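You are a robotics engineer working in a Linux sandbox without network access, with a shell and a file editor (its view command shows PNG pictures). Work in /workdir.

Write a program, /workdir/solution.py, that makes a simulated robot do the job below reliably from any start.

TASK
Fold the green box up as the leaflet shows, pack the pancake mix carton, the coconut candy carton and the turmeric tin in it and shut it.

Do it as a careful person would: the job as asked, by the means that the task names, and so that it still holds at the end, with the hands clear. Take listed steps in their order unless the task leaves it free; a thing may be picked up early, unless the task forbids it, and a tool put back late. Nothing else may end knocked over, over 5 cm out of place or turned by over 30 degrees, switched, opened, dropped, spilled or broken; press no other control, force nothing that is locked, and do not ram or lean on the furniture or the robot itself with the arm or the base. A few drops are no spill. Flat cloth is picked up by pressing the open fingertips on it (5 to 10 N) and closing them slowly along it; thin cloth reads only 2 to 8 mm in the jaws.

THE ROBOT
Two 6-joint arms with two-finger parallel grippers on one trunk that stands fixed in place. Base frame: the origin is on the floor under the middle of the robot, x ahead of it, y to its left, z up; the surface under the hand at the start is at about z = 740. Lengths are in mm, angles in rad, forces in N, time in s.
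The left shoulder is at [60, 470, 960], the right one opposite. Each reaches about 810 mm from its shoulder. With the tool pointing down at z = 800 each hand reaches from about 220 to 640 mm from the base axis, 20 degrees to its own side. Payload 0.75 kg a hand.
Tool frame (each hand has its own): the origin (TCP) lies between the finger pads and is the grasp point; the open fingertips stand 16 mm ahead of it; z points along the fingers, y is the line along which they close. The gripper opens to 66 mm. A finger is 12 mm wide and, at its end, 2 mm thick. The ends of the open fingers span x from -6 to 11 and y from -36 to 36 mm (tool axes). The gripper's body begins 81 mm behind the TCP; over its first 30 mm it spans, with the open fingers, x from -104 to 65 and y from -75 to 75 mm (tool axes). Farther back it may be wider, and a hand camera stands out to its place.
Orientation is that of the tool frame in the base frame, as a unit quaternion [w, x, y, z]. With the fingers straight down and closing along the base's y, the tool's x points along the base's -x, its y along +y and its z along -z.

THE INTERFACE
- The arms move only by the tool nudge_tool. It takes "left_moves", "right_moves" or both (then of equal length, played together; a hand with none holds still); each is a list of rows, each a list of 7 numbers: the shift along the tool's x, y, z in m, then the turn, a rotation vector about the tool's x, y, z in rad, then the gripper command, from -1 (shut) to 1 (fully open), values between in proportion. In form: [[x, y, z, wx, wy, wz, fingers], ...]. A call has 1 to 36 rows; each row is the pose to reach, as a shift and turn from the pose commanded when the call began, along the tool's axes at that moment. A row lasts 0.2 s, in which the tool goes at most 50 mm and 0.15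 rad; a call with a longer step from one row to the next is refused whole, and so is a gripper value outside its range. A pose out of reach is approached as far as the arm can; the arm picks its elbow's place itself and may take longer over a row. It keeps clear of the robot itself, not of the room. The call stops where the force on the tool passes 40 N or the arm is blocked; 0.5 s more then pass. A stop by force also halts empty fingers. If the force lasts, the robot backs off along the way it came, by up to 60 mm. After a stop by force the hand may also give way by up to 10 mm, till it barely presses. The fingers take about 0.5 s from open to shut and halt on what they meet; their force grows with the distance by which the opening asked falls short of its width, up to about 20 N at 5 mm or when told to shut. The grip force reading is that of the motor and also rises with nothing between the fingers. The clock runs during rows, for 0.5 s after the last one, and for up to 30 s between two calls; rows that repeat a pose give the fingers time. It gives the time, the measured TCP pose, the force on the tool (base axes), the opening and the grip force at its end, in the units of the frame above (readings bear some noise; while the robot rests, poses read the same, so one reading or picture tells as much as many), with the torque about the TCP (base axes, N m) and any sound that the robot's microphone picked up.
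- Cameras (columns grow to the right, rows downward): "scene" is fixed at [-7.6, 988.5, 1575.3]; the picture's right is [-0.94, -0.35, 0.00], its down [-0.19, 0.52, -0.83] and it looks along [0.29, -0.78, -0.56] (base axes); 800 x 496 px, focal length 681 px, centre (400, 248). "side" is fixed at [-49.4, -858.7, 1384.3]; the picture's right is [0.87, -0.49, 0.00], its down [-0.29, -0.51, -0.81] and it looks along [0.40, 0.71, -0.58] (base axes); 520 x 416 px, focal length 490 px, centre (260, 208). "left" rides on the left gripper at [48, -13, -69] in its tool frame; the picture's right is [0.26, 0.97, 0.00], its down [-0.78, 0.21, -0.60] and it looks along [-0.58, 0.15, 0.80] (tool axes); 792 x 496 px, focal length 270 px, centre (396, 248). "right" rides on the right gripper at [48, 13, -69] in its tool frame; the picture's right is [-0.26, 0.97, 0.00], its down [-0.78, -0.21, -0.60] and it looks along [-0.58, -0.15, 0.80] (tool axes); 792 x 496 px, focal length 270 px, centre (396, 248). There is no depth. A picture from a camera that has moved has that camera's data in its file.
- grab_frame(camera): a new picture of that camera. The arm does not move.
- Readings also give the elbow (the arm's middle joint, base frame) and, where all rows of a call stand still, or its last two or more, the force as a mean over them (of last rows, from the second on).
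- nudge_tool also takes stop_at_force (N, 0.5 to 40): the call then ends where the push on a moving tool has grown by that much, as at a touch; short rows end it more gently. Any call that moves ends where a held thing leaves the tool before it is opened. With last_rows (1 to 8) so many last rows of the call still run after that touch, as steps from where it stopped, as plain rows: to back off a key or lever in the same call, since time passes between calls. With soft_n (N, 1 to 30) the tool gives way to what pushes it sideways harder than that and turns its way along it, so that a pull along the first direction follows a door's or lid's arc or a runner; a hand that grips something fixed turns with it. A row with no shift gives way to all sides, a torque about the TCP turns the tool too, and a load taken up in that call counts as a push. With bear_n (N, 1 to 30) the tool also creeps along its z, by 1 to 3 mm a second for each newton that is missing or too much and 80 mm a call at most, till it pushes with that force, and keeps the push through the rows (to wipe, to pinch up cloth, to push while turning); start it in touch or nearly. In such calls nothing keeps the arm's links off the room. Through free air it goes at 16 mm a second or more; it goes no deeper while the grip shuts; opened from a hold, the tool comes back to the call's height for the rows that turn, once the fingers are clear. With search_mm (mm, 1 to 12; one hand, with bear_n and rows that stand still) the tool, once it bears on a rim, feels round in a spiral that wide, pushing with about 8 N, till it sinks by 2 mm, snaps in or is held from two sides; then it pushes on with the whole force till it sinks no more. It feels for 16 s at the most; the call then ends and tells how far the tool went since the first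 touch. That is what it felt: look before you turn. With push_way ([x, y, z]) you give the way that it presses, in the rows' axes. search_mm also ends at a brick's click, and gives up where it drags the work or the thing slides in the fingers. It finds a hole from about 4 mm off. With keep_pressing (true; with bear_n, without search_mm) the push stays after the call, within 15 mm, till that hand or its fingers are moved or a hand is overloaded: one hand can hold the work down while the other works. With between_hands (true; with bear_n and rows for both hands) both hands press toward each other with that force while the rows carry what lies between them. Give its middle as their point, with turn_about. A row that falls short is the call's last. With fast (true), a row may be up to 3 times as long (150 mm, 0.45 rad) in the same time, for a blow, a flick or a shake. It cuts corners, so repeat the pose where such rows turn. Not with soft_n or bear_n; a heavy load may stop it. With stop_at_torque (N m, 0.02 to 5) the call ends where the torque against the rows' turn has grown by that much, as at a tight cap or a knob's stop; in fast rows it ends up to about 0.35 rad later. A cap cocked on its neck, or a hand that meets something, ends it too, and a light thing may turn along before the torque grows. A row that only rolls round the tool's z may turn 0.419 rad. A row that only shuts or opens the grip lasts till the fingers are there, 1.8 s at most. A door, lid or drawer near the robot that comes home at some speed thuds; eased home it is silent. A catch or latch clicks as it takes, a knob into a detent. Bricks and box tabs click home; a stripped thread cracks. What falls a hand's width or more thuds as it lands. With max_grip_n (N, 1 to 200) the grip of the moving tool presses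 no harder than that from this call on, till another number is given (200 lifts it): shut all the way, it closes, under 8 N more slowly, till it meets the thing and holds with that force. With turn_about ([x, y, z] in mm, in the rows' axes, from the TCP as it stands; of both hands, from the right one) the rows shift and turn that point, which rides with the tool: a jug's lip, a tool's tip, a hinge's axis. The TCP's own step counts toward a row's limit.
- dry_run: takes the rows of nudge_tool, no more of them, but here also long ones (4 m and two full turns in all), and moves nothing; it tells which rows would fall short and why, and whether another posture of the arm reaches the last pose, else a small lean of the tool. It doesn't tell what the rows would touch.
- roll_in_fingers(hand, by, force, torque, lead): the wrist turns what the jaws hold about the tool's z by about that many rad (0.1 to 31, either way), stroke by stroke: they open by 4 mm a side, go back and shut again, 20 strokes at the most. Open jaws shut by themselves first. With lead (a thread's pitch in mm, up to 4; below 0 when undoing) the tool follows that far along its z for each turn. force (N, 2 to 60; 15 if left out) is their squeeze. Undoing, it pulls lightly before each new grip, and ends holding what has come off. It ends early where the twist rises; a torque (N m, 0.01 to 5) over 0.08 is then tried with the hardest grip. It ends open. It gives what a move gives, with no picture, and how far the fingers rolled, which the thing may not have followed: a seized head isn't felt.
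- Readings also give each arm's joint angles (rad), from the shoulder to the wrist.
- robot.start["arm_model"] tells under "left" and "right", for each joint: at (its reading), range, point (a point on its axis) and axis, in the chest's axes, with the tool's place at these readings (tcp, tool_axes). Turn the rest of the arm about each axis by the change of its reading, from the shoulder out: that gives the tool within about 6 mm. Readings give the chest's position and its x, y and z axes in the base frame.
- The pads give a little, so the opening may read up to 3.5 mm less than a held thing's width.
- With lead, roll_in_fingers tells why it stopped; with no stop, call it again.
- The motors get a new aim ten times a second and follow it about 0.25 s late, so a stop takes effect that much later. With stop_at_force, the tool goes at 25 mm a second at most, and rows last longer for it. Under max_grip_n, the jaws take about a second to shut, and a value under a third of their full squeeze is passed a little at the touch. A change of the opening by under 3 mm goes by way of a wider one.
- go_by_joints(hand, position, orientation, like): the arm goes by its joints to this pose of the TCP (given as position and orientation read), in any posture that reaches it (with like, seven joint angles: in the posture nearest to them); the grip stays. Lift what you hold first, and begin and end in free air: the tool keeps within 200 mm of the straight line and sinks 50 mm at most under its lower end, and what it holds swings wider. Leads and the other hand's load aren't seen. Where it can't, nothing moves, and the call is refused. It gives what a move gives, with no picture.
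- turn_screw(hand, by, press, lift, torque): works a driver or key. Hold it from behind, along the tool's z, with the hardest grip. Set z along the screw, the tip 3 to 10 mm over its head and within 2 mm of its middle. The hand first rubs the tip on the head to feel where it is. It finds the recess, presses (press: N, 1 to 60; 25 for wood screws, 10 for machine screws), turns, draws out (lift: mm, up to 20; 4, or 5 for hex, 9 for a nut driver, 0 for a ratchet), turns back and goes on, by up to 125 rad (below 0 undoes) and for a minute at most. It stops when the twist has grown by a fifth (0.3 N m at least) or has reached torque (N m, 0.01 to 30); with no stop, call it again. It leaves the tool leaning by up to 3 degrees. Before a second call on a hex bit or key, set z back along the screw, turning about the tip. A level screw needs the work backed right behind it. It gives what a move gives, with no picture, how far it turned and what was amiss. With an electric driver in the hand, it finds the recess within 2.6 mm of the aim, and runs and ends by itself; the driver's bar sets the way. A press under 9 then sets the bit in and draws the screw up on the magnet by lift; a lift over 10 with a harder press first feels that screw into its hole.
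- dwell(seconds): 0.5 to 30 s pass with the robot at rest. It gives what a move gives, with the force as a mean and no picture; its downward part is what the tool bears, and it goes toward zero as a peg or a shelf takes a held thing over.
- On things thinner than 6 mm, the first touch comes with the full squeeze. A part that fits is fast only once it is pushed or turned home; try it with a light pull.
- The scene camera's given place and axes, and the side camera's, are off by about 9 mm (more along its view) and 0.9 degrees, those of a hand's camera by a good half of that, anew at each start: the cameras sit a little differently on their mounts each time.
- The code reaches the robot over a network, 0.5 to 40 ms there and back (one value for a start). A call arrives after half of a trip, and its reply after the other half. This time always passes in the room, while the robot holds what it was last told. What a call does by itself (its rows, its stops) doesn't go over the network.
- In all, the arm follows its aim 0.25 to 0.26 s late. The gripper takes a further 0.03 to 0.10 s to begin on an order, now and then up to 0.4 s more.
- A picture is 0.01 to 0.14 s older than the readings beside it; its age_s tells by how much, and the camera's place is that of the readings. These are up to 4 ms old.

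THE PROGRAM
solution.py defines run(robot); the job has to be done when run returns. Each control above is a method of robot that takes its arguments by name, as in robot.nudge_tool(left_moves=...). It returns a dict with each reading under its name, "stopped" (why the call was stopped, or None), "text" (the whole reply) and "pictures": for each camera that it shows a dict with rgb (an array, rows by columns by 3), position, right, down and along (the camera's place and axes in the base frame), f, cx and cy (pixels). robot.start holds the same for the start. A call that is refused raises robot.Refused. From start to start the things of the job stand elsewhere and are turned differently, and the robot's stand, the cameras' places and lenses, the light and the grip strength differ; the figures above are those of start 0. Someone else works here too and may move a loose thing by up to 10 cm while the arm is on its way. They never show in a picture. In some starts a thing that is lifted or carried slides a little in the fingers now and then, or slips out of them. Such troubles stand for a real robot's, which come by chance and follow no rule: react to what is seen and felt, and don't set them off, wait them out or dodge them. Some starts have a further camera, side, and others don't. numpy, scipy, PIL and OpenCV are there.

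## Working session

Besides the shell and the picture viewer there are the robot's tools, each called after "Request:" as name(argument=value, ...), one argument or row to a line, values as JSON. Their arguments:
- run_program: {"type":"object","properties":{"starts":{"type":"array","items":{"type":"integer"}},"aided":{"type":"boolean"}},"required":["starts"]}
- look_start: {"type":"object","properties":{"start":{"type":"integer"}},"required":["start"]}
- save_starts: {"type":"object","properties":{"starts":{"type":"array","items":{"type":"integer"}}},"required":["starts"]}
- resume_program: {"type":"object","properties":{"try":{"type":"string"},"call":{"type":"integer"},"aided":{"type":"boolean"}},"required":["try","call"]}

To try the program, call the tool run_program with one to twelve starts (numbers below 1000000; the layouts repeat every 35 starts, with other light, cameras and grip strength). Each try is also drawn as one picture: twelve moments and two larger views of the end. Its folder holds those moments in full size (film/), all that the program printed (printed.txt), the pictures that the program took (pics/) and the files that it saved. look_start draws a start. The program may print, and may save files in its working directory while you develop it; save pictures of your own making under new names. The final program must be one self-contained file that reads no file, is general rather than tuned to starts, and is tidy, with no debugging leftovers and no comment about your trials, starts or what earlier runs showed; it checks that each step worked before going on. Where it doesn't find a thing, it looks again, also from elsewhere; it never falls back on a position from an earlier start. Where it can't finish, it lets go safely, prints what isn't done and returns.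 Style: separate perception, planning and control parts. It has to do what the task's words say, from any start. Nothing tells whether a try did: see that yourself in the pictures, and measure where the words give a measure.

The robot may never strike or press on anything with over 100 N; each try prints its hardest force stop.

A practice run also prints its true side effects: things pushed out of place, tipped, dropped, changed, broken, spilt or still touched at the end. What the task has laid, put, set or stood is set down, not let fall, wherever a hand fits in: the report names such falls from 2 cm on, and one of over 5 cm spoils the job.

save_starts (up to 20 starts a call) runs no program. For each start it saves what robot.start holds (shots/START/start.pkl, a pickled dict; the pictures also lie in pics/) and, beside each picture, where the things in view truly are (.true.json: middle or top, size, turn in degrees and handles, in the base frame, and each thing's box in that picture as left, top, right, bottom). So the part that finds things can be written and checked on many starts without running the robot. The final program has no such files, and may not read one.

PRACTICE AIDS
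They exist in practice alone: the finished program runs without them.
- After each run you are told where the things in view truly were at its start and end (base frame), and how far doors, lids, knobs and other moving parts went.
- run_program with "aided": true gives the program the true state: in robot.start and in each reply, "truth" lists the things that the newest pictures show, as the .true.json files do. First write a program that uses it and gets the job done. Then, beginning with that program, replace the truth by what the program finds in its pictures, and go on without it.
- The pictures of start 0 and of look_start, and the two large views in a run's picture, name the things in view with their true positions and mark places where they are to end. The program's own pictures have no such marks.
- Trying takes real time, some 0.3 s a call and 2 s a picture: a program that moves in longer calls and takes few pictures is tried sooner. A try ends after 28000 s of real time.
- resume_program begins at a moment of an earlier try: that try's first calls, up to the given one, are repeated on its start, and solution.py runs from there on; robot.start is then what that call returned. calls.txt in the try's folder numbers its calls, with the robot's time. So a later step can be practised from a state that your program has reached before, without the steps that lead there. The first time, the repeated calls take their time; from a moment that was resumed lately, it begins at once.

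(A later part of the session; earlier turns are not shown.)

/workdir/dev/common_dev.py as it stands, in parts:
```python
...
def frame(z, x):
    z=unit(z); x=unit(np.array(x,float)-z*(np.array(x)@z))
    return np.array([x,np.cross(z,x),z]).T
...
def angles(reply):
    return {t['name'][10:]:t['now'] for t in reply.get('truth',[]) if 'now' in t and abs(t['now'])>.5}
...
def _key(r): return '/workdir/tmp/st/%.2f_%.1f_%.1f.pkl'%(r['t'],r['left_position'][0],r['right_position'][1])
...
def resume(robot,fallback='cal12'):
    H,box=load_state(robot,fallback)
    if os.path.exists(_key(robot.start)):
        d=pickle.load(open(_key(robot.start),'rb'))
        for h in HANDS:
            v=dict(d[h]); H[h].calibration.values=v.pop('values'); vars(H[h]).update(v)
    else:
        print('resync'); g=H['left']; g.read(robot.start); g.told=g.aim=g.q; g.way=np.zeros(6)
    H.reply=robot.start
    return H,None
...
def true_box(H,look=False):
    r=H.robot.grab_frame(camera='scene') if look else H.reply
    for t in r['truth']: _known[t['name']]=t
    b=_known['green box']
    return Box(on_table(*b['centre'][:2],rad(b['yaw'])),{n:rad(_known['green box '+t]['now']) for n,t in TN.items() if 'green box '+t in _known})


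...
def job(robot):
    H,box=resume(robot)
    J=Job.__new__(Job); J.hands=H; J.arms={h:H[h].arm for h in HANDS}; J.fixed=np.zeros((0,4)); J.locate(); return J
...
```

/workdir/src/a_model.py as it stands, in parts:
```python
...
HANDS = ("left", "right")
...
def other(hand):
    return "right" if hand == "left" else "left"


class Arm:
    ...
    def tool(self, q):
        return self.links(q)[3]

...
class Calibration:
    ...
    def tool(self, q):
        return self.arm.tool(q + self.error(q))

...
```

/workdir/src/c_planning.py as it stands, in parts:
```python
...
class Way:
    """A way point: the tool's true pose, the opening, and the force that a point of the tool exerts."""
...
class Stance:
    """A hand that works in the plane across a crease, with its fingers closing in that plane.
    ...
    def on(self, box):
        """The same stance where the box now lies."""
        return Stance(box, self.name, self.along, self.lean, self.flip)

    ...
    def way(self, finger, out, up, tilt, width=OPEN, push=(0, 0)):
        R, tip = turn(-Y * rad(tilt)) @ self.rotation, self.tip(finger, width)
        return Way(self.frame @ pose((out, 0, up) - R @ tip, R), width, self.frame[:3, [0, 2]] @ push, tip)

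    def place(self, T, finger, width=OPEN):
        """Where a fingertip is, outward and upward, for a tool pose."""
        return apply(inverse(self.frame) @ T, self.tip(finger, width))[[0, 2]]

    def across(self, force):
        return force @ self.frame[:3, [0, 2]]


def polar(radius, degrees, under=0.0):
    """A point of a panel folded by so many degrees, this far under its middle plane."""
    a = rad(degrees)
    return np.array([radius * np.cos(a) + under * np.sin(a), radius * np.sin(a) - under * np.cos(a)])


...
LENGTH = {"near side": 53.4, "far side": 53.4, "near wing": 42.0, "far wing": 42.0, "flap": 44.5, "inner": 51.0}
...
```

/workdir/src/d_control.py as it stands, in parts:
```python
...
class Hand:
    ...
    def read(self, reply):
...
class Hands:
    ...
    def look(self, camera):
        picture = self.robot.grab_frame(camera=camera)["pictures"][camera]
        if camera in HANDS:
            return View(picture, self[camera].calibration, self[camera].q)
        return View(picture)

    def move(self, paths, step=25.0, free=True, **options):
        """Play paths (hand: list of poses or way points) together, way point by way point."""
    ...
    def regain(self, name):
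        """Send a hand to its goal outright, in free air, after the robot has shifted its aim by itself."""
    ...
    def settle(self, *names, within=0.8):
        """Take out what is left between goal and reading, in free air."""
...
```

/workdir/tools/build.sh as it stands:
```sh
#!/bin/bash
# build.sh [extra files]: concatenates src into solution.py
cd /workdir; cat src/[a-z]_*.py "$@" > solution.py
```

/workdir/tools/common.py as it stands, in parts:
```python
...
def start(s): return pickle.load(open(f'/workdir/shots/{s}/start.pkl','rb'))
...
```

Request:
resume_program(
  try="runs/007_start12",
  call=32,
  aided=true,
)

```text
start 12: the program crashed; ended at 157 s after 59 calls; force stops 0; side effects: kit box is still touched; picture: runs/023_start12/film.png
truly, at the start (base frame, mm): green box middle [459.0, 78.0, 741.0], turned -175.0 degrees; pancake mix carton middle [408.0, -432.0, 752.0], turned -172.0 degrees; green box inside top [459.0, 76.0, 743.0], turned -175.0 degrees; coconut candy carton middle [631.0, 349.0, 750.0], turned -27.0 degrees; turmeric tin middle [300.0, 374.0, 751.0], turned -114.0 degrees; green box right back ear middle [353.0, -55.0, 741.0], turned to 0.0 degrees (shut 90.0, open 0.0); green box right lid wing middle [374.0, -176.0, 741.0], turned to 0.0 degrees (shut 90.0, open 0.0); green box back wall middle [470.0, -45.0, 741.0], turned to -0.0 degrees (shut 90.0, open 0.0); green box right front ear middle [330.0, 189.0, 741.0], turned to -0.0 degrees (shut 90.0, open 0.0); green box right side middle [341.0, 67.0, 741.0], turned to 0.0 degrees (shut 90.0, open 0.0); green box lid middle [481.0, -162.0, 741.0], turned to 0.0 degrees (shut 90.0, open 0.0); green box inner wall middle [441.0, 260.0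, 741.0], turned to -0.0 degrees (shut 90.0, open 0.0); green box wall top middle [444.0, 230.0, 741.0], turned to -0.0 degrees (shut 90.0, open 0.0); green box front wall middle [447.0, 201.0, 741.0], turned to -0.0 degrees (shut 90.0, open 0.0); green box lid flap middle [492.0, -275.0, 741.0], turned to 0.0 degrees (shut 90.0, open 0.0); green box left back ear middle [588.0, -33.0, 741.0], turned to 0.0 degrees (shut 90.0, open 0.0)
truly, at the end (base frame, mm): green box middle [432.0, 50.0, 741.0], turned -176.0 degrees; pancake mix carton middle [408.0, -432.0, 752.0], turned -172.0 degrees; green box inside top [432.0, 48.0, 743.0], turned -176.0 degrees; coconut candy carton middle [631.0, 349.0, 750.0], turned -27.0 degrees; turmeric tin middle [300.0, 374.0, 751.0], turned -114.0 degrees; green box left side middle [550.0, 59.0, 742.0], turned to 0.1 degrees (shut 90.0, open 0.0); green box left front ear middle [540.0, 181.0, 742.0], turned to 0.0 degrees (shut 90.0, open 0.0); green box right side middle [314.0, 41.0, 742.0], turned to 0.0 degrees (shut 90.0, open 0.0); green box back wall middle [441.0, -73.0, 741.0], turned to 0.0 degrees (shut 90.0, open 0.0); green box front wall middle [422.0, 173.0, 742.0], turned to 0.1 degrees (shut 90.0, open 0.0); green box right back ear middle [324.0, -82.0, 742.0], turned to 0.1 degrees (shut 90.0, open 0.0); green box wall top middle [420.0, 202.0, 742.0], turned to 0.6 degrees (shut 90.0, open 0.0); green box right front ear middle [305.0, 163.0, 742.0], turned to 0.0 degrees (shut 90.0, open 0.0); green box left back ear middle [559.0, -63.0, 742.0], turned to 0.0 degrees (shut 90.0, open 0.0); green box inner wall middle [418.0, 232.0, 742.0], turned to -0.0 degrees (shut 90.0, open 0.0); leaflet middle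 [771.0, 62.0, 873.0], turned -83.0 degrees
truly, parts that move: green box right back ear turns from 90 (shut) to 0 (open) degrees: 0 at the start, 0 to 0.1 on the way, 0.1 at the end; green box right lid wing turns from 90 (shut) to 0 (open) degrees: 0 at the start, 0 to 0.2 on the way, 0.2 at the end; green box back wall turns from 90 (shut) to 0 (open) degrees: -0 at the start, -0 to 0.1 on the way, 0 at the end; green box right front ear turns from 90 (shut) to 0 (open) degrees: -0 at the start, -0 to -0 on the way, 0 at the end; green box right side turns from 90 (shut) to 0 (open) degrees: 0 at the start, 0 to 0 on the way, 0 at the end; green box lid turns from 90 (shut) to 0 (open) degrees: 0 at the start, 0 to 0.1 on the way, -0 at the end; green box inner wall turns from 90 (shut) to 0 (open) degrees: -0 at the start, -0 to -0 on the way, -0 at the end; green box wall top turns from 90 (shut) to 0 (open) degrees: -0 at the start, -0 to 0.6 on the way, 0.6 at the end
-245.1, 1098.9]
left joints allow a turn about the tool's z of: [4.712, -1.222]
chest position: [-0.2, -0.0, 960.0]
chest axes: [[1.0, 0.0, 0.0003], [0.0, 1.0, -0.0001], [-0.0003, 0.0001, 1.0]]
off tip [55.3 22.9] r,u 55.3 22.9 F [-4.  1.] ang 0.0 [-2.  2.]
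regained tip [69.1 26.2] r,u 69.1 26.2 F [-5.  2.] ang 0.0 [-2.  2.]
[ 3.  4. 17.  1. -7. -4.] [  2.  14.  12. -12.  -3.   7.]
down tip [58.7  1.5] r,u 58.7 1.5 F [-1. 20.] ang 0.0 [0. 0.]
lifted tip [16.  26.2] r,u 16.0 26.2 F [ 4. -2.] ang 0.0 [-1.  1.]
: [213.9, -245.1, 1098.9]
left joints allow a turn about the tool's z of: [4.712, -1.396]
chest position: [-0.2, 0.1, 959.9]
chest axes: [[1.0, 0.0, 0.0003], [0.0, 1.0, 0.0], [-0.0003, 0.0, 1.0]]
off tip [42.4 23.3] r,u 42.4 23.3 F [-5.  1.] ang 0.0 [-1.  1.]
regained tip [67. 26.] r,u 67.0 26.0 F [-4.  1.] ang 0.0 [-1.  1.]
[  4.   2.  23.   2. -12. -12.] [  2.  12.  18. -11.  -8.  -1.]
down tip [61.1  1.2] r,u 61.1 1.2 F [-5. 19.] ang 0.0 [0. 0.]
lifted tip [14.6 26.6] r,u 14.6 26.6 F [ 4. -2.] ang 0.0 [0. 0.]
: [213.9, -245.1, 1098.9]
left joints allow a turn about the tool's z of: [4.712, -1.396]
chest position: [-0.2, 0.1, 959.9]
chest axes: [[1.0, 0.0, 0.0003], [0.0, 1.0, 0.0], [-0.0003, 0.0, 1.0]]
off tip [41.3 22.4] r,u 41.3 22.4 F [-4.  1.] ang 0.0 [0. 0.]
regained tip [66.4 26.2] r,u 66.4 26.2 F [-4.  1.] ang 0.0 [0. 0.]
[ 4.  6. 11. -4. -4.  1.] [  3.  16.   6. -17.   0.  12.]
down tip [59.3  1.5] r,u 59.3 1.5 F [-2. 18.] ang 0.0 [-0. -1.]
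lifted tip [ 9.5 26.7] r,u 9.6 26.7 F [ 4. -2.] ang 0.1 [0. 0.]
: [212.9, -245.0, 1099.2]
left joints allow a turn about the tool's z of: [4.712, -1.396]
chest position: [-0.2, 0.1, 959.9]
chest axes: [[1.0, 0.0, 0.0003], [0.0, 1.0, 0.0], [-0.0003, 0.0, 1.0]]
off tip [34.6 21.1] r,u 34.7 21.0 F [-4.  2.] ang 0.1 [0. 0.]
regained tip [66.3 26.7] r,u 66.3 26.6 F [-4.  1.] ang 0.1 [0. 0.]
[  2.   2.  22.   6.  -9. -14.] [ 1. 12. 16. -7. -5. -3.]
Traceback (most recent call last):
  File "solution.py", line 1139, in run
    J.fold_over('far side',[(125,25),(158,4)]); state(J)
    ~~~~~~~~~~~^^^^^^^^^^^^^^^^^^^^^^^^^^^^^^^
  File "solution.py", line 1024, in fold_over
    raise Failed(f"the {name} could not be lifted off the table")
<run_path>.Failed: the far side could not be lifted off the table
```

```bash
cd /workdir; grep -v "^chest\|^left joints\|^: " runs/023_start12/printed.txt | head -22 | cut -c1-200; cat runs/023_start12/calls.txt | sed -n 44,58p
```

```text
resync
  plan sliding the blank 0.1
  plan sliding the blank 0.1
press {'left': (array([ 2.5, -1.4, 12.7]), 7.8), 'right': (array([ 1.5, -0.3, 14.9]), 7.8)}
dragged [array([ 1.1,  5.7, 12.3]), array([4.9, 4.2, 3.9])]
STATE [436.  48.] -177 {}
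  plan the far side 6.4
== far side left 25 -40 -1 pin [-105.  -30.    1.] [ 0.29  0.41 -0.87]
press {'right': (array([ 2.8,  5. , 23.8]), np.float64(19.4))}
down tip [59.1  1.5] r,u 59.1 1.5 F [-1. 12.] ang 0.0 [0. 0.]
lifted tip [-4.1 33. ] r,u -3.8 33.0 F [ 4. -2.] ang 0.5 [-1.  1.]
off tip [21.7 28.8] r,u 21.9 28.6 F [-3.  1.] ang 0.5 [-1.  1.]
regained tip [67.2 26.2] r,u 67.4 25.6 F [-5.  1.] ang 0.5 [-1.  1.]
[  2.   2.  22.   6.  -8. -15.] [ 1. 12. 16. -8. -3. -4.]
down tip [59.5  1.5] r,u 59.5 1.0 F [-4. 16.] ang 0.5 [-0. -1.]
lifted tip [29.2 27.2] r,u 29.2 27.2 F [ 5. -1.] ang 0.0 [-2.  2.]
off tip [55.3 22.9] r,u 55.3 22.9 F [-4.  1.] ang 0.0 [-2.  2.]
regained tip [69.1 26.2] r,u 69.1 26.2 F [-5.  2.] ang 0.0 [-2.  2.]
[ 3.  4. 17.  1. -7. -4.] [  2.  14.  12. -12.  -3.   7.]
down tip [58.7  1.5] r,u 58.7 1.5 F [-1. 20.] ang 0.0 [0. 0.]
lifted tip [16.  26.2] r,u 16.0 26.2 F [ 4. -2.] ang 0.0 [-1.  1.]
off tip [42.4 23.3] r,u 42.4 23.3 F [-5.  1.] ang 0.0 [-1.  1.]
44 86.7 s nudge_tool
45 88.2 s nudge_tool
46 88.9 s nudge_tool
47 89.0 s grab_frame
48 89.9 s nudge_tool
49 90.7 s nudge_tool
50 91.4 s nudge_tool
51 92.2 s nudge_tool
52 93.1 s nudge_tool
53 100.3 s nudge_tool
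54 101.4 s nudge_tool
55 102.5 s go_by_joints
56 102.6 s grab_frame
57 103.5 s nudge_tool
58 104.3 s nudge_tool
```

```bash
cd /workdir; cat > dev/e11.py <<'EOF'
def trial(J,worker,stance,tilt,top,method,P,bear=4,rows=12,ease=3):
    hands, hand, length = J.hands, J.hands[worker], LENGTH[stance.name]
    J.box=true_box(hands); stance=stance.on(J.box); finger=1
    print('--',method,P,bear,top,rows)
    hands.move({worker: [stance.way(finger, length + 7, 7, tilt)]},max_grip_n=200)
    hands.settle(worker)
    for depth in range(0, 9, 2):
        hands.move({worker: [stance.way(finger, length + 3, -depth, tilt, push=(0, -3))]}, step=4, free=False)
        if hand.force[2] > 6: break
    level = stance.place(hand.pose, finger)[1]; f0=hand.force[2]
    def W(a,grip,up=0,f=0,r=3):
        w=stance.way(finger,*(polar(length,a)+(r,level+up)),tilt,push=(0,-f)); w.grip=grip; return w
    hand.grip=0
    hands.move({worker:[W(0,0,-depth-level,3)]*7},free=False,max_grip_n=P)
    J.report('edge %.0f w%.0f g%.1f'%(f0,hand.width,hands.reply[worker+'_gripper_force']),worker,stance)
    ways=[W(0,0,(-depth-level)*s,3*s) for s in np.linspace(1,0,4)]+[W(a,0) for a in np.linspace(0,1,rows)**1.4*top]
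    if method=='grip':
        hands.move({worker:ways},free=False,slew=.003)
    else:
        inward = hand.arm.tool(hand.told)[:3, :3].T @ stance.frame[:3, [0, 2]] @ polar(-1, 8)
        hand.grip=hand.width-3.2
        for w in ways: w.grip=hand.grip
        hands.move({worker:ways},free=False,slew=.003,bear_n=bear,push_way=inward.tolist())
    J.report('lift w%.0f'%hand.width,worker,stance)
    hands.move({worker: [stance.way(finger, length + 12, polar(length, top)[1] + 10, tilt)]}, step=10, free=False,max_grip_n=200)
    if method!='grip': hands.regain(worker)
def run(robot):
    J=job(robot); S=Stance(J.box,'far side',25,-40,-1)
    for a in [(10,'grip',4),(10,'grip',2.5),(10,'grip',6),(40,'grip',4,0,30),(10,'bear',3,4),(10,'bear',3,2),(40,'bear',3,3,30)]:
        trial(J,'left',S,-6,*a)
EOF
tools/build.sh dev/common_dev.py dev/e11.py; N=4 python3 tools/mock.py runs/023_start12 46 | cut -c1-150
```

```text
-- bear 3 3 40 30
edge 1 w0 g0.1 tip [ 19.7 -12.3] r,u 19.7 -12.3 F [-2.  1.] ang 0.0 [0. 0.]
lift w0 tip [18.8 55. ] r,u 18.8 55.0 F [-2.  1.] ang 0.0 [0. 0.]

mock time 103 calls 85
```

Request:
resume_program(
  try="runs/023_start12",
  call=46,
  aided=true,
)

```text
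start 12: the program ran to its end; ended at 206 s after 54 calls; force stops 0; side effects: kit box is still touched; picture: runs/024_start12/film.png
truly, at the start (base frame, mm): green box middle [459.0, 78.0, 741.0], turned -175.0 degrees; pancake mix carton middle [408.0, -432.0, 752.0], turned -172.0 degrees; green box inside top [459.0, 76.0, 743.0], turned -175.0 degrees; coconut candy carton middle [631.0, 349.0, 750.0], turned -27.0 degrees; turmeric tin middle [300.0, 374.0, 751.0], turned -114.0 degrees; green box right back ear middle [353.0, -55.0, 741.0], turned to 0.0 degrees (shut 90.0, open 0.0); green box right lid wing middle [374.0, -176.0, 741.0], turned to 0.0 degrees (shut 90.0, open 0.0); green box back wall middle [470.0, -45.0, 741.0], turned to -0.0 degrees (shut 90.0, open 0.0); green box right front ear middle [330.0, 189.0, 741.0], turned to -0.0 degrees (shut 90.0, open 0.0); green box right side middle [341.0, 67.0, 741.0], turned to 0.0 degrees (shut 90.0, open 0.0); green box lid middle [481.0, -162.0, 741.0], turned to 0.0 degrees (shut 90.0, open 0.0); green box inner wall middle [441.0, 260.0, 741.0], turned to -0.0 degrees (shut 90.0, open 0.0); green box wall top middle [444.0, 230.0, 741.0], turned to -0.0 degrees (shut 90.0, open 0.0); green box front wall middle [447.0, 201.0, 741.0], turned to -0.0 degrees (shut 90.0, open 0.0); green box lid flap middle [492.0, -275.0, 741.0], turned to 0.0 degrees (shut 90.0, open 0.0); green box left back ear middle [588.0, -33.0, 741.0], turned to 0.0 degrees (shut 90.0, open 0.0)
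truly, at the end (base frame, mm): green box middle [423.0, 54.0, 741.0], turned -172.0 degrees; pancake mix carton middle [408.0, -432.0, 752.0], turned -172.0 degrees; green box inside top [423.0, 52.0, 743.0], turned -172.0 degrees; coconut candy carton middle [631.0, 349.0, 750.0], turned -27.0 degrees; turmeric tin middle [300.0, 374.0, 751.0], turned -114.0 degrees; green box left side middle [540.0, 71.0, 741.0], turned to 0.0 degrees (shut 90.0, open 0.0); green box left front ear middle [522.0, 192.0, 742.0], turned to 0.2 degrees (shut 90.0, open 0.0); green box right side middle [306.0, 36.0, 742.0], turned to 0.2 degrees (shut 90.0, open 0.0); green box back wall middle [441.0, -68.0, 741.0], turned to 0.0 degrees (shut 90.0, open 0.0); green box front wall middle [405.0, 175.0, 742.0], turned to 0.5 degrees (shut 90.0, open 0.0); green box right back ear middle [324.0, -85.0, 742.0], turned to 0.1 degrees (shut 90.0, open 0.0); green box wall top middle [401.0, 205.0, 742.0], turned to 0.4 degrees (shut 90.0, open 0.0); green box right front ear middle [288.0, 157.0, 742.0], turned to 0.3 degrees (shut 90.0, open 0.0); green box left back ear middle [558.0, -50.0, 742.0], turned to 0.1 degrees (shut 90.0, open 0.0); green box inner wall middle [396.0, 234.0, 742.0], turned to -0.0 degrees (shut 90.0, open 0.0); green box lid middle [459.0, -185.0, 742.0], turned to -0.0 degrees (shut 90.0, open 0.0)
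truly, parts that move: green box right back ear turns from 90 (shut) to 0 (open) degrees: 0 at the start, 0 to 0.1 on the way, 0.1 at the end; green box right lid wing turns from 90 (shut) to 0 (open) degrees: 0 at the start, 0 to 0.2 on the way, 0.2 at the end; green box back wall turns from 90 (shut) to 0 (open) degrees: -0 at the start, -0 to 0.1 on the way, 0 at the end; green box right front ear turns from 90 (shut) to 0 (open) degrees: -0 at the start, -0 to 0.3 on the way, 0.3 at the end; green box right side turns from 90 (shut) to 0 (open) degrees: 0 at the start, 0 to 0.2 on the way, 0.2 at the end; green box lid turns from 90 (shut) to 0 (open) degrees: 0 at the start, -0.1 to 0.1 on the way, -0 at the end; green box inner wall turns from 90 (shut) to 0 (open) degrees: -0 at the start, -0 to -0 on the way, -0 at the end; green box wall top turns from 90 (shut) to 0 (open) degrees: -0 at the start, -0 to 0.6 on the way, 0.4 at the end
resync
-- grip 4 4 10 12
edge 14 w43 g2.9 tip [54.1  1.8] r,u 54.1 1.8 F [4. 6.] ang 0.0 [-1.  0.]
lift w39 tip [53.5  6.9] r,u 53.9 1.3 F [12. -4.] ang 6.0 [-4.  4.]
-- grip 2.5 4 10 12
edge 11 w48 g3.4 tip [53.   1.8] r,u 53.0 1.7 F [5. 5.] ang 0.1 [0. 0.]
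lift w48 tip [53.2  6.9] r,u 53.6 2.0 F [ 9. -3.] ang 5.3 [-1.  2.]
-- grip 6 4 10 12
edge 15 w38 g4.8 tip [53.   1.8] r,u 53.0 1.4 F [8. 3.] ang 0.4 [-1.  2.]
lift w38 tip [52.7  9.5] r,u 53.6 1.1 F [14. -5.] ang 9.0 [-4.  4.]
-- grip 4 0 40 30
edge 12 w47 g3.9 tip [52.5  1.8] r,u 52.5 1.8 F [7. 6.] ang 0.0 [0. 0.]
lift w0 tip [11.3 36.1] r,u 11.3 36.1 F [ 4. -2.] ang 0.0 [-1.  2.]
-- bear 3 4 10 12
edge 12 w49 g1.7 tip [53.2  1.6] r,u 53.2 1.6 F [4. 8.] ang -0.0 [0. 0.]
lift w46 tip [52.7  7.3] r,u 53.2 1.7 F [11. -4.] ang 6.0 [-1.  1.]
-- bear 3 2 10 12
edge 17 w57 g2.1 tip [56.   1.7] r,u 56.1 1.3 F [ 6. 11.] ang 0.4 [0. 0.]
lift w55 tip [52.7  2.2] r,u 52.7 1.5 F [ 9. -2.] ang 0.7 [0. 0.]
-- bear 3 3 40 30
edge 18 w57 g2.1 tip [56.2  1.4] r,u 56.2 0.7 F [ 7. 10.] ang 0.8 [0. 0.]
lift w53 tip [16.9 25.5] r,u 16.9 25.5 F [ 4. -2.] ang 0.0 [0. 0.]
```

```bash
cd /workdir; cat > dev/e11.py <<'EOF'
def trial(J,worker,stance,tilt,top,P,P2,ff,rows=12):
    hands, hand, length = J.hands, J.hands[worker], LENGTH[stance.name]
    J.box=true_box(hands); stance=stance.on(J.box); finger=1
    print('--',top,P,P2,ff,rows,tilt)
    hands.move({worker: [stance.way(finger, length + 7, 7, tilt)]},max_grip_n=200)
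    hands.settle(worker)
    for depth in range(0, 9, 2):
        hands.move({worker: [stance.way(finger, length + 3, -depth, tilt, push=(0, -3))]}, step=4, free=False)
        if hand.force[2] > 6: break
    level = stance.place(hand.pose, finger)[1]; f0=hand.force[2]
    def W(a,up=0,f=0,g=0,r=3):
        w=stance.way(finger,*(polar(length,a)+(r,level+up)),tilt,push=polar(-g,a)+(0,-f)); w.grip=0; return w
    hand.grip=0; d=-depth-level
    rep=lambda t:(J.report(t+' w%.0f g%.1f'%(hand.width,hands.reply[worker+'_gripper_force']),worker,stance),print('   pin',np.round(stance.across(hands[other(worker)].force))))
    hands.move({worker:[W(0,d,3)]*7},free=False,max_grip_n=P); rep('edge')
    hands.move({worker:[W(0,d,3,ff*s) for s in np.linspace(0,1,6)]},free=False,max_grip_n=P2); rep('load')
    ways=[W(0,d*s,3*s,ff) for s in np.linspace(1,0,4)]+[W(a,0,0,ff) for a in np.linspace(0,1,rows)**1.2*top]
    hands.move({worker:ways},free=False,slew=.003); rep('lift')
    hands.move({worker: [Way(hand.goal,66),stance.way(finger, length + 12, polar(length, top)[1] + 10, tilt)]}, step=10, free=False,max_grip_n=200)
    return np.degrees(true_box(hands).angles[stance.name])
def run(robot):
    J=job(robot); S=Stance(J.box,'far side',25,-40,-1); g=J.hands['right']
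    J.hands.move({'right':[Way(g.goal,None,S.frame[:3,[0,2]]@(7,-26),(10.5,0,16))]},free=False); print(g.force)
    for a in [(-6,24,4,7,4,20),(-6,24,4,10,7,20),(-2,24,4,13,9,20),(-2,24,4,16,12,20)]:
        r=trial(J,'left',S,*a); print('rest',r)
        if r>2.5: break
EOF
tools/build.sh dev/common_dev.py dev/e11.py; N=4 python3 tools/mock.py runs/023_start12 46 | cut -c1-150
```

```text
lift w0 g0.1 tip [ 0.6 14.9] r,u 0.6 14.9 F [-2.  1.] ang 0.0 [0. 0.]
   pin [ 3. 24.]
rest 0.0

mock time 70 calls 54
```

Request:
resume_program(
  try="runs/023_start12",
  call=46,
  aided=true,
)

```text
start 12: the program ran to its end; ended at 167 s after 37 calls; force stops 1, the hardest at 40 N; side effects: none; picture: runs/025_start12/film.png
truly, at the start (base frame, mm): green box middle [459.0, 78.0, 741.0], turned -175.0 degrees; pancake mix carton middle [408.0, -432.0, 752.0], turned -172.0 degrees; green box inside top [459.0, 76.0, 743.0], turned -175.0 degrees; coconut candy carton middle [631.0, 349.0, 750.0], turned -27.0 degrees; turmeric tin middle [300.0, 374.0, 751.0], turned -114.0 degrees; green box right back ear middle [353.0, -55.0, 741.0], turned to 0.0 degrees (shut 90.0, open 0.0); green box right lid wing middle [374.0, -176.0, 741.0], turned to 0.0 degrees (shut 90.0, open 0.0); green box back wall middle [470.0, -45.0, 741.0], turned to -0.0 degrees (shut 90.0, open 0.0); green box right front ear middle [330.0, 189.0, 741.0], turned to -0.0 degrees (shut 90.0, open 0.0); green box right side middle [341.0, 67.0, 741.0], turned to 0.0 degrees (shut 90.0, open 0.0); green box lid middle [481.0, -162.0, 741.0], turned to 0.0 degrees (shut 90.0, open 0.0); green box inner wall middle [441.0, 260.0, 741.0], turned to -0.0 degrees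 (shut 90.0, open 0.0); green box wall top middle [444.0, 230.0, 741.0], turned to -0.0 degrees (shut 90.0, open 0.0); green box front wall middle [447.0, 201.0, 741.0], turned to -0.0 degrees (shut 90.0, open 0.0); green box lid flap middle [492.0, -275.0, 741.0], turned to 0.0 degrees (shut 90.0, open 0.0); green box left back ear middle [588.0, -33.0, 741.0], turned to 0.0 degrees (shut 90.0, open 0.0)
truly, at the end (base frame, mm): green box middle [297.0, 1.0, 742.0], turned -163.0 degrees; pancake mix carton middle [408.0, -432.0, 752.0], turned -172.0 degrees; green box inside top [297.0, 0.0, 743.0], turned -163.0 degrees; coconut candy carton middle [631.0, 349.0, 750.0], turned -27.0 degrees; turmeric tin middle [300.0, 374.0, 751.0], turned -114.0 degrees; green box left side middle [410.0, 36.0, 742.0], turned to -0.0 degrees (shut 90.0, open 0.0); green box left front ear middle [374.0, 153.0, 742.0], turned to 0.5 degrees (shut 90.0, open 0.0); green box left back ear middle [446.0, -82.0, 742.0], turned to 0.6 degrees (shut 90.0, open 0.0); green box front wall middle [261.0, 119.0, 742.0], turned to -0.0 degrees (shut 90.0, open 0.0); green box back wall middle [333.0, -117.0, 742.0], turned to 0.0 degrees (shut 90.0, open 0.0); green box wall top middle [252.0, 148.0, 742.0], turned to 0.2 degrees (shut 90.0, open 0.0); green box inner wall middle [244.0, 176.0, 742.0], turned to -0.0 degrees (shut 90.0, open 0.0); green box right side middle [184.0, -33.0, 742.0], turned to 0.4 degrees (shut 90.0, open 0.0); green box left lid wing middle [471.0, -202.0, 742.0], turned to 0.2 degrees (shut 90.0, open 0.0); green box right front ear middle [148.0, 84.0, 742.0], turned to 0.3 degrees (shut 90.0, open 0.0); green box right back ear middle [220.0, -150.0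, 742.0], turned to 0.5 degrees (shut 90.0, open 0.0)
truly, parts that move: green box right back ear turns from 90 (shut) to 0 (open) degrees: 0 at the start, 0 to 0.7 on the way, 0.5 at the end; green box right lid wing turns from 90 (shut) to 0 (open) degrees: 0 at the start, 0 to 0 on the way, 0 at the end; green box back wall turns from 90 (shut) to 0 (open) degrees: -0 at the start, -0 to 0.1 on the way, 0 at the end; green box right front ear turns from 90 (shut) to 0 (open) degrees: -0 at the start, -0 to 0.5 on the way, 0.3 at the end; green box right side turns from 90 (shut) to 0 (open) degrees: 0 at the start, 0 to 0.4 on the way, 0.4 at the end; green box lid turns from 90 (shut) to 0 (open) degrees: 0 at the start, 0 to 0 on the way, 0 at the end; green box inner wall turns from 90 (shut) to 0 (open) degrees: -0 at the start, -0 to -0 on the way, -0 at the end; green box wall top turns from 90 (shut) to 0 (open) degrees: -0 at the start, -0 to 0.6 on the way, 0.2 at the end
resync
stopped: stopped in row 1 (right hand): the force on the tool passed its limit at 40 N (the readings are from after the stop); the commanded pose is now the measured one []
[-2.7 -3.6 10.5]
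-- 24 4 7 4 20 -6
edge w22 g2.7 tip [53.4  1.9] r,u 53.4 1.9 F [3. 6.] ang -0.0 [-16.   1.]
   pin [-2.  0.]
load w16 g5.3 tip [53.4  2.2] r,u 53.4 2.2 F [3. 6.] ang 0.0 [-23.  -2.]
   pin [-0.  1.]
lift w0 g13.7 tip [54.8 27.4] r,u 54.8 27.4 F [ 5. -2.] ang -0.0 [-42.  -3.]
   pin [-1.  1.]
rest -0.0
-- 24 4 10 7 20 -6
edge w23 g2.5 tip [52.7  1.6] r,u 52.7 1.6 F [2. 7.] ang -0.0 [-14.   1.]
   pin [ 0. -0.]
load w15 g8.2 tip [52.3  2.2] r,u 52.3 2.3 F [ 7. 12.] ang -0.1 [-23.  -0.]
   pin [0. 1.]
lift w0 g15.6 tip [49.8 20.7] r,u 49.8 20.7 F [ 3. -2.] ang -0.0 [-45.  -0.]
   pin [0. 0.]
rest -0.0
-- 24 4 13 9 20 -2
edge w55 g4.7 tip [52.6  2. ] r,u 52.6 2.0 F [4. 8.] ang -0.0 [ 1. -0.]
   pin [-0.  1.]
load w42 g9.8 tip [52.6  2. ] r,u 52.6 2.0 F [ 8. 11.] ang 0.0 [-11.  -3.]
   pin [-1.  0.]
lift w0 g14.9 tip [47.5 19.8] r,u 47.5 19.8 F [ 4. -3.] ang -0.0 [-47.  -3.]
   pin [ 0. -0.]
rest -0.0
-- 24 4 16 12 20 -2
stopped: stopped in row 1 (left hand): the arm was blocked (hand on the other arm); the commanded pose is now the measured one []
edge w0 g25.8 tip [34.7  8.5] r,u 34.7 8.5 F [ 9. 18.] ang -0.0 [-3. -2.]
   pin [-9.  7.]
load w0 g25.4 tip [34.3  8.5] r,u 34.3 8.5 F [19. 16.] ang -0.0 [-3. -2.]
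   pin [-12.  11.]
lift w0 g25.7 tip [33.8 14.1] r,u 33.8 14.1 F [ 20. -10.] ang -0.0 [-14.   9.]
   pin [-15.  10.]
rest -0.0
```

```bash
cd /workdir; python3 - <<'EOF'
p='dev/e11.py'; s=open(p).read()
s=s.replace("[Way(g.goal,None,S.frame[:3,[0,2]]@(7,-26),(10.5,0,16))]},free=False); print(g.force)","[Way(g.goal,None,S.frame[:3,[0,2]]@(4*k,-19.4-2*k),(10.5,0,16)) for k in (.25,.5,.75,1)]},free=False); print(g.force)\n    if J.hands.reply['stopped']: return")
s=s.replace("[(-6,24,4,7,4,20),(-6,24,4,10,7,20),(-2,24,4,13,9,20),(-2,24,4,16,12,20)]","[(-6,24,4,7,3,20),(-6,24,4,10,5,20),(-6,24,4,13,7,20),(-6,24,4,16,9,20)]")
s=s.replace("if r>2.5: break","if r>2.5 or J.hands['right'].force[2]<10: break")
open(p,'w').write(s)
EOF
tools/build.sh dev/common_dev.py dev/e11.py; N=4 python3 tools/mock.py runs/023_start12 46 | cut -c1-150
```

```text
lift w0 g0.1 tip [ 5.3 21.4] r,u 5.3 21.4 F [-2.  1.] ang 0.0 [0. 0.]
   pin [ 3. 24.]
rest 0.0

mock time 70 calls 54
```

Request:
resume_program(
  try="runs/023_start12",
  call=46,
  aided=true,
)

```text
start 12: the program ran to its end; ended at 105 s after 12 calls; force stops 1, the hardest at 41 N; side effects: kit box is still touched; picture: runs/026_start12/film.png
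truly, at the start (base frame, mm): green box middle [459.0, 78.0, 741.0], turned -175.0 degrees; pancake mix carton middle [408.0, -432.0, 752.0], turned -172.0 degrees; green box inside top [459.0, 76.0, 743.0], turned -175.0 degrees; coconut candy carton middle [631.0, 349.0, 750.0], turned -27.0 degrees; turmeric tin middle [300.0, 374.0, 751.0], turned -114.0 degrees; green box right back ear middle [353.0, -55.0, 741.0], turned to 0.0 degrees (shut 90.0, open 0.0); green box right lid wing middle [374.0, -176.0, 741.0], turned to 0.0 degrees (shut 90.0, open 0.0); green box back wall middle [470.0, -45.0, 741.0], turned to -0.0 degrees (shut 90.0, open 0.0); green box right front ear middle [330.0, 189.0, 741.0], turned to -0.0 degrees (shut 90.0, open 0.0); green box right side middle [341.0, 67.0, 741.0], turned to 0.0 degrees (shut 90.0, open 0.0); green box lid middle [481.0, -162.0, 741.0], turned to 0.0 degrees (shut 90.0, open 0.0); green box inner wall middle [441.0, 260.0, 741.0], turned to -0.0 degrees (shut 90.0, open 0.0); green box wall top middle [444.0, 230.0, 741.0], turned to -0.0 degrees (shut 90.0, open 0.0); green box front wall middle [447.0, 201.0, 741.0], turned to -0.0 degrees (shut 90.0, open 0.0); green box lid flap middle [492.0, -275.0, 741.0], turned to 0.0 degrees (shut 90.0, open 0.0); green box left back ear middle [588.0, -33.0, 741.0], turned to 0.0 degrees (shut 90.0, open 0.0)
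truly, at the end (base frame, mm): green box middle [399.0, 33.0, 741.0], turned -172.0 degrees; pancake mix carton middle [408.0, -432.0, 752.0], turned -172.0 degrees; green box inside top [399.0, 31.0, 743.0], turned -172.0 degrees; coconut candy carton middle [631.0, 349.0, 750.0], turned -27.0 degrees; turmeric tin middle [300.0, 374.0, 751.0], turned -114.0 degrees; green box left side middle [516.0, 49.0, 741.0], turned to -0.0 degrees (shut 90.0, open 0.0); green box left front ear middle [499.0, 170.0, 742.0], turned to 0.5 degrees (shut 90.0, open 0.0); green box front wall middle [382.0, 155.0, 742.0], turned to 0.1 degrees (shut 90.0, open 0.0); green box back wall middle [416.0, -89.0, 741.0], turned to 0.0 degrees (shut 90.0, open 0.0); green box wall top middle [378.0, 184.0, 742.0], turned to 0.2 degrees (shut 90.0, open 0.0); green box right side middle [282.0, 16.0, 742.0], turned to 0.6 degrees (shut 90.0, open 0.0); green box left back ear middle [533.0, -72.0, 742.0], turned to 1.0 degrees (shut 90.0, open 0.0); green box inner wall middle [374.0, 213.0, 742.0], turned to -0.1 degrees (shut 90.0, open 0.0); green box right front ear middle [265.0, 138.0, 742.0], turned to 0.4 degrees (shut 90.0, open 0.0); green box right back ear middle [299.0, -105.0, 742.0], turned to 0.6 degrees (shut 90.0, open 0.0); leaflet middle [771.0, 62.0, 873.0], turned -83.0 degrees
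truly, parts that move: green box right back ear turns from 90 (shut) to 0 (open) degrees: 0 at the start, 0 to 0.8 on the way, 0.6 at the end; green box right lid wing turns from 90 (shut) to 0 (open) degrees: 0 at the start, 0 to 0 on the way, 0 at the end; green box back wall turns from 90 (shut) to 0 (open) degrees: -0 at the start, -0 to 0.6 on the way, 0 at the end; green box right front ear turns from 90 (shut) to 0 (open) degrees: -0 at the start, -0 to 0.5 on the way, 0.4 at the end; green box right side turns from 90 (shut) to 0 (open) degrees: 0 at the start, 0 to 0.6 on the way, 0.6 at the end; green box lid turns from 90 (shut) to 0 (open) degrees: 0 at the start, 0 to 0 on the way, 0 at the end; green box inner wall turns from 90 (shut) to 0 (open) degrees: -0 at the start, -0.1 to -0 on the way, -0.1 at the end; green box wall top turns from 90 (shut) to 0 (open) degrees: -0 at the start, -0 to 0.6 on the way, 0.2 at the end
resync
[ 0.  -1.2 33.3]
-- 24 4 7 3 20 -6
stopped: stopped in row 1 (right hand): the force on the tool passed its limit at 41 N (the readings are from after the stop); the commanded pose is now the measured one []
edge w56 g0.1 tip [55.4  1.7] r,u 55.4 0.9 F [-1. -0.] ang 0.8 [0. 0.]
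   pin [-1.  7.]
load w31 g2.2 tip [53.5  1.8] r,u 53.5 1.8 F [7. 7.] ang -0.0 [-11.   5.]
   pin [-1.  0.]
lift w0 g0.1 tip [45.2 28.8] r,u 45.2 28.8 F [ 5. -2.] ang -0.0 [-32.   4.]
   pin [-0.  1.]
rest -0.0
```

```bash
cd /workdir; ls -lt tmp/st | head -3; ls tmp/st | grep "^8[789]\." ; sed -n 44,48p runs/026_start12/calls.txt; grep -n "_key\|_save" dev/common_dev.py | cut -c1-220; ls runs/026_start12
```

```text
total 5092
-rw-r--r-- 1 agent agent 6725 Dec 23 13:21 104.70_552.2_55.2.pkl
-rw-r--r-- 1 agent agent 6726 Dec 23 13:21 103.60_533.6_55.3.pkl
87.20_575.6_90.2.pkl
87.30_330.7_41.3.pkl
87.40_342.6_-400.5.pkl
87.50_573.7_89.9.pkl
87.60_331.4_40.9.pkl
88.00_574.6_90.2.pkl
88.10_329.2_41.3.pkl
88.10_438.1_67.0.pkl
88.20_554.5_43.9.pkl
88.40_329.4_40.9.pkl
88.40_573.7_89.9.pkl
88.80_330.3_41.3.pkl
88.90_554.5_44.0.pkl
89.20_573.5_89.9.pkl
89.30_441.2_67.0.pkl
89.30_573.1_90.1.pkl
89.40_338.3_-400.4.pkl
89.80_332.7_40.7.pkl
89.80_554.4_44.7.pkl
89.90_557.7_43.9.pkl
89.90_557.8_43.9.pkl
89.90_572.1_89.9.pkl
44 86.7 s nudge_tool
45 88.2 s nudge_tool
46 88.9 s nudge_tool
47 88.9 s grab_frame
48 90.3 s nudge_tool
65:def _key(r): return '/workdir/tmp/st/%.2f_%.1f_%.1f.pkl'%(r['t'],r['left_position'][0],r['right_position'][1])
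68:    return _save(self,_send(self,*a,**k))
69:def _save(self,r):
71:    pickle.dump({h:{k:v for k,v in vars(self[h]).items() if k not in('arm','calibration')}|dict(values=self[h].calibration.values) for h in HANDS}|dict(reply={k:v for k,v in r.items() if k!='pictures'}),open(_key(r),'
76:    if os.path.exists(_key(robot.start)):
77:        d=pickle.load(open(_key(robot.start),'rb'))
calls.txt
film
film.png
pics
printed.txt
solution.py
```

```bash
cd /workdir; python3 - <<'EOF'
p='dev/common_dev.py'; s=open(p).read()
s=s.replace('''    if os.path.exists(_key(robot.start)):
        d=pickle.load(open(_key(robot.start),'rb'))
''','''    import glob
    num=lambda f:np.array(os.path.basename(f)[:-4].split('_'),float)
    fs=[f for f in glob.glob('/workdir/tmp/st/*.pkl') if np.all(abs(num(f)-num(_key(robot.start)))<(.15,.45,.45))]
    fs=[(f,pickle.load(open(f,'rb'))) for f in sorted(fs,key=os.path.getmtime)]
    fs=[d for f,d in fs if all(np.abs(np.array(d['reply'][h+'_position'])-robot.start[h+'_position']).max()<.45 for h in HANDS)]
    if fs:
        d=fs[-1]
''')
s=s.replace("print('resync');","print('RESYNC!!');")
open(p,'w').write(s)
p='dev/e11.py'; s=open(p).read()
s=s.replace("(4*k,-19.4-2*k)","(6*k,-19.4-4*k)")
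open(p,'w').write(s)
EOF
rm tmp/st/89.80_554.4_44.7.pkl; tools/build.sh dev/common_dev.py dev/e11.py; N=40 python3 tools/mock.py runs/023_start12 46 | cut -c1-150 | head -3
```

```text
[ 2.8  5.  23.8]
-- 24 4 7 3 20 -6
edge w0 g0.1 tip [ 19.7 -12.7] r,u 19.7 -12.7 F [-2.  1.] ang 0.0 [0. 0.]
```

Request:
resume_program(
  try="runs/023_start12",
  call=46,
  aided=true,
)

```text
start 12: the program ran to its end; ended at 168 s after 38 calls; force stops 1, the hardest at 40 N; side effects: none; picture: runs/027_start12/film.png
truly, at the start (base frame, mm): green box middle [459.0, 78.0, 741.0], turned -175.0 degrees; pancake mix carton middle [408.0, -432.0, 752.0], turned -172.0 degrees; green box inside top [459.0, 76.0, 743.0], turned -175.0 degrees; coconut candy carton middle [631.0, 349.0, 750.0], turned -27.0 degrees; turmeric tin middle [300.0, 374.0, 751.0], turned -114.0 degrees; green box right back ear middle [353.0, -55.0, 741.0], turned to 0.0 degrees (shut 90.0, open 0.0); green box right lid wing middle [374.0, -176.0, 741.0], turned to 0.0 degrees (shut 90.0, open 0.0); green box back wall middle [470.0, -45.0, 741.0], turned to -0.0 degrees (shut 90.0, open 0.0); green box right front ear middle [330.0, 189.0, 741.0], turned to -0.0 degrees (shut 90.0, open 0.0); green box right side middle [341.0, 67.0, 741.0], turned to 0.0 degrees (shut 90.0, open 0.0); green box lid middle [481.0, -162.0, 741.0], turned to 0.0 degrees (shut 90.0, open 0.0); green box inner wall middle [441.0, 260.0, 741.0], turned to -0.0 degrees (shut 90.0, open 0.0); green box wall top middle [444.0, 230.0, 741.0], turned to -0.0 degrees (shut 90.0, open 0.0); green box front wall middle [447.0, 201.0, 741.0], turned to -0.0 degrees (shut 90.0, open 0.0); green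 box lid flap middle [492.0, -275.0, 741.0], turned to 0.0 degrees (shut 90.0, open 0.0); green box left back ear middle [588.0, -33.0, 741.0], turned to 0.0 degrees (shut 90.0, open 0.0)
truly, at the end (base frame, mm): green box middle [380.0, 32.0, 742.0], turned -166.0 degrees; pancake mix carton middle [408.0, -432.0, 752.0], turned -172.0 degrees; green box inside top [381.0, 30.0, 743.0], turned -166.0 degrees; coconut candy carton middle [631.0, 349.0, 750.0], turned -27.0 degrees; turmeric tin middle [300.0, 374.0, 751.0], turned -114.0 degrees; green box left side middle [495.0, 59.0, 742.0], turned to -0.0 degrees (shut 90.0, open 0.0); green box left front ear middle [467.0, 178.0, 742.0], turned to 0.5 degrees (shut 90.0, open 0.0); green box front wall middle [352.0, 152.0, 742.0], turned to 0.0 degrees (shut 90.0, open 0.0); green box back wall middle [409.0, -88.0, 742.0], turned to -0.0 degrees (shut 90.0, open 0.0); green box right side middle [266.0, 4.0, 742.0], turned to 0.1 degrees (shut 90.0, open 0.0); green box wall top middle [345.0, 181.0, 742.0], turned to 0.4 degrees (shut 90.0, open 0.0); green box left back ear middle [524.0, -60.0, 742.0], turned to 0.2 degrees (shut 90.0, open 0.0); green box inner wall middle [338.0, 209.0, 742.0], turned to -0.0 degrees (shut 90.0, open 0.0); green box right front ear middle [237.0, 123.0, 742.0], turned to 0.2 degrees (shut 90.0, open 0.0); green box right back ear middle [294.0, -115.0, 742.0], turned to 0.2 degrees (shut 90.0, open 0.0); leaflet middle [771.0, 62.0, 873.0], turned -83.0 degrees
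truly, parts that move: green box right back ear turns from 90 (shut) to 0 (open) degrees: 0 at the start, 0 to 0.2 on the way, 0.2 at the end; green box right lid wing turns from 90 (shut) to 0 (open) degrees: 0 at the start, 0 to 0 on the way, 0 at the end; green box back wall turns from 90 (shut) to 0 (open) degrees: -0 at the start, -0 to 0.1 on the way, -0 at the end; green box right front ear turns from 90 (shut) to 0 (open) degrees: -0 at the start, -0 to 0.2 on the way, 0.2 at the end; green box right side turns from 90 (shut) to 0 (open) degrees: 0 at the start, 0 to 0.1 on the way, 0.1 at the end; green box lid turns from 90 (shut) to 0 (open) degrees: 0 at the start, -0.1 to 0 on the way, 0 at the end; green box inner wall turns from 90 (shut) to 0 (open) degrees: -0 at the start, -0 to -0 on the way, -0 at the end; green box wall top turns from 90 (shut) to 0 (open) degrees: -0 at the start, -0 to 0.6 on the way, 0.4 at the end
[-2.   3.8 25.3]
-- 24 4 7 3 20 -6
edge w51 g3.4 tip [53.5  1.7] r,u 53.5 1.7 F [9. 7.] ang 0.0 [0. 0.]
   pin [-3. 25.]
load w49 g5.1 tip [53.2  1.5] r,u 53.2 1.5 F [11.  7.] ang 0.0 [0. 0.]
   pin [-3. 26.]
lift w30 g0.1 tip [29.1 20.7] r,u 29.1 20.7 F [ 5. -2.] ang 0.0 [-2.  4.]
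   pin [-4. 24.]
rest 0.0
-- 24 4 10 5 20 -6
edge w44 g3.4 tip [53.2  1.6] r,u 53.2 1.6 F [ 8. 10.] ang 0.0 [0. 0.]
   pin [-4. 25.]
load w39 g8.2 tip [53.1  1.7] r,u 53.1 1.7 F [19.  6.] ang 0.0 [-1.  0.]
   pin [-6. 28.]
lift w14 g0.0 tip [20.3 18.5] r,u 20.3 18.5 F [ 4. -2.] ang 0.0 [-5.  5.]
   pin [-4. 24.]
rest 0.0
-- 24 4 13 7 20 -6
edge w43 g3.3 tip [53.2  1.5] r,u 53.2 1.5 F [8. 7.] ang 0.0 [0. 0.]
   pin [-6. 25.]
load w30 g9.8 tip [52.7  1.7] r,u 52.7 1.7 F [19.  6.] ang -0.0 [-2.  3.]
   pin [-10.  28.]
lift w0 g25.7 tip [12.4 16. ] r,u 12.4 16.0 F [ 4. -2.] ang 0.0 [-8.  8.]
   pin [-7. 26.]
rest 0.0
-- 24 4 16 9 20 -6
edge w49 g2.9 tip [53.6  1.7] r,u 53.6 1.7 F [6. 6.] ang 0.0 [0. 0.]
   pin [-9. 27.]
stopped: stopped in row 3 (right hand): the force on the tool passed its limit at 40 N (the readings are from after the stop); the commanded pose is now the measured one []
load w31 g0.1 tip [52.9  1.9] r,u 52.9 1.8 F [ 1. -1.] ang 0.1 [-4.  2.]
   pin [ 0. -0.]
lift w0 g16.0 tip [49.2 19.4] r,u 49.2 19.4 F [ 4. -2.] ang -0.0 [-49.  -8.]
   pin [-0. -1.]
rest -0.0
```

```bash
cd /workdir; python3 - <<'EOF'
p='dev/e11.py'; s=open(p).read()
s=s.replace("hands.move({worker:ways},free=False,slew=.003); rep('lift')","""hands.move({worker:ways},free=False,slew=.003); rep('lift')
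    for a in np.arange(top+1,26,1.):
        hands.move({worker:[W(a,0,0,ff)]},free=False,slew=.003); J.report('%d w%.1f g%.1f'%(a,hand.width,hands.reply[worker+'_gripper_force']),worker,stance)
        t=[t for t in hands.reply['truth'] if t['name']=='green box'][0]
        if t['centre'][2]>742.5 or t['tilt']: print(t['centre'],t['tilt'])
        if a==top+2: hands.look(worker); hands.look('right')
        if a>12 and true_box(hands).angles[stance.name]<.05: break""")
s=s.replace("[(-6,24,4,7,3,20),(-6,24,4,10,5,20),(-6,24,4,13,7,20),(-6,24,4,16,9,20)]","[(-6,8,4,7,3,10),(-6,8,4,10,5,10)]")
open(p,'w').write(s)
EOF
tools/build.sh dev/common_dev.py dev/e11.py; N=3 python3 tools/mock.py runs/023_start12 46 | cut -c1-150 | head -3
```

```text
13 w0.0 g0.1 tip [14.5  8.4] r,u 14.5 8.4 F [-2.  1.] ang 0.0 [0. 0.]
rest 0.0
```

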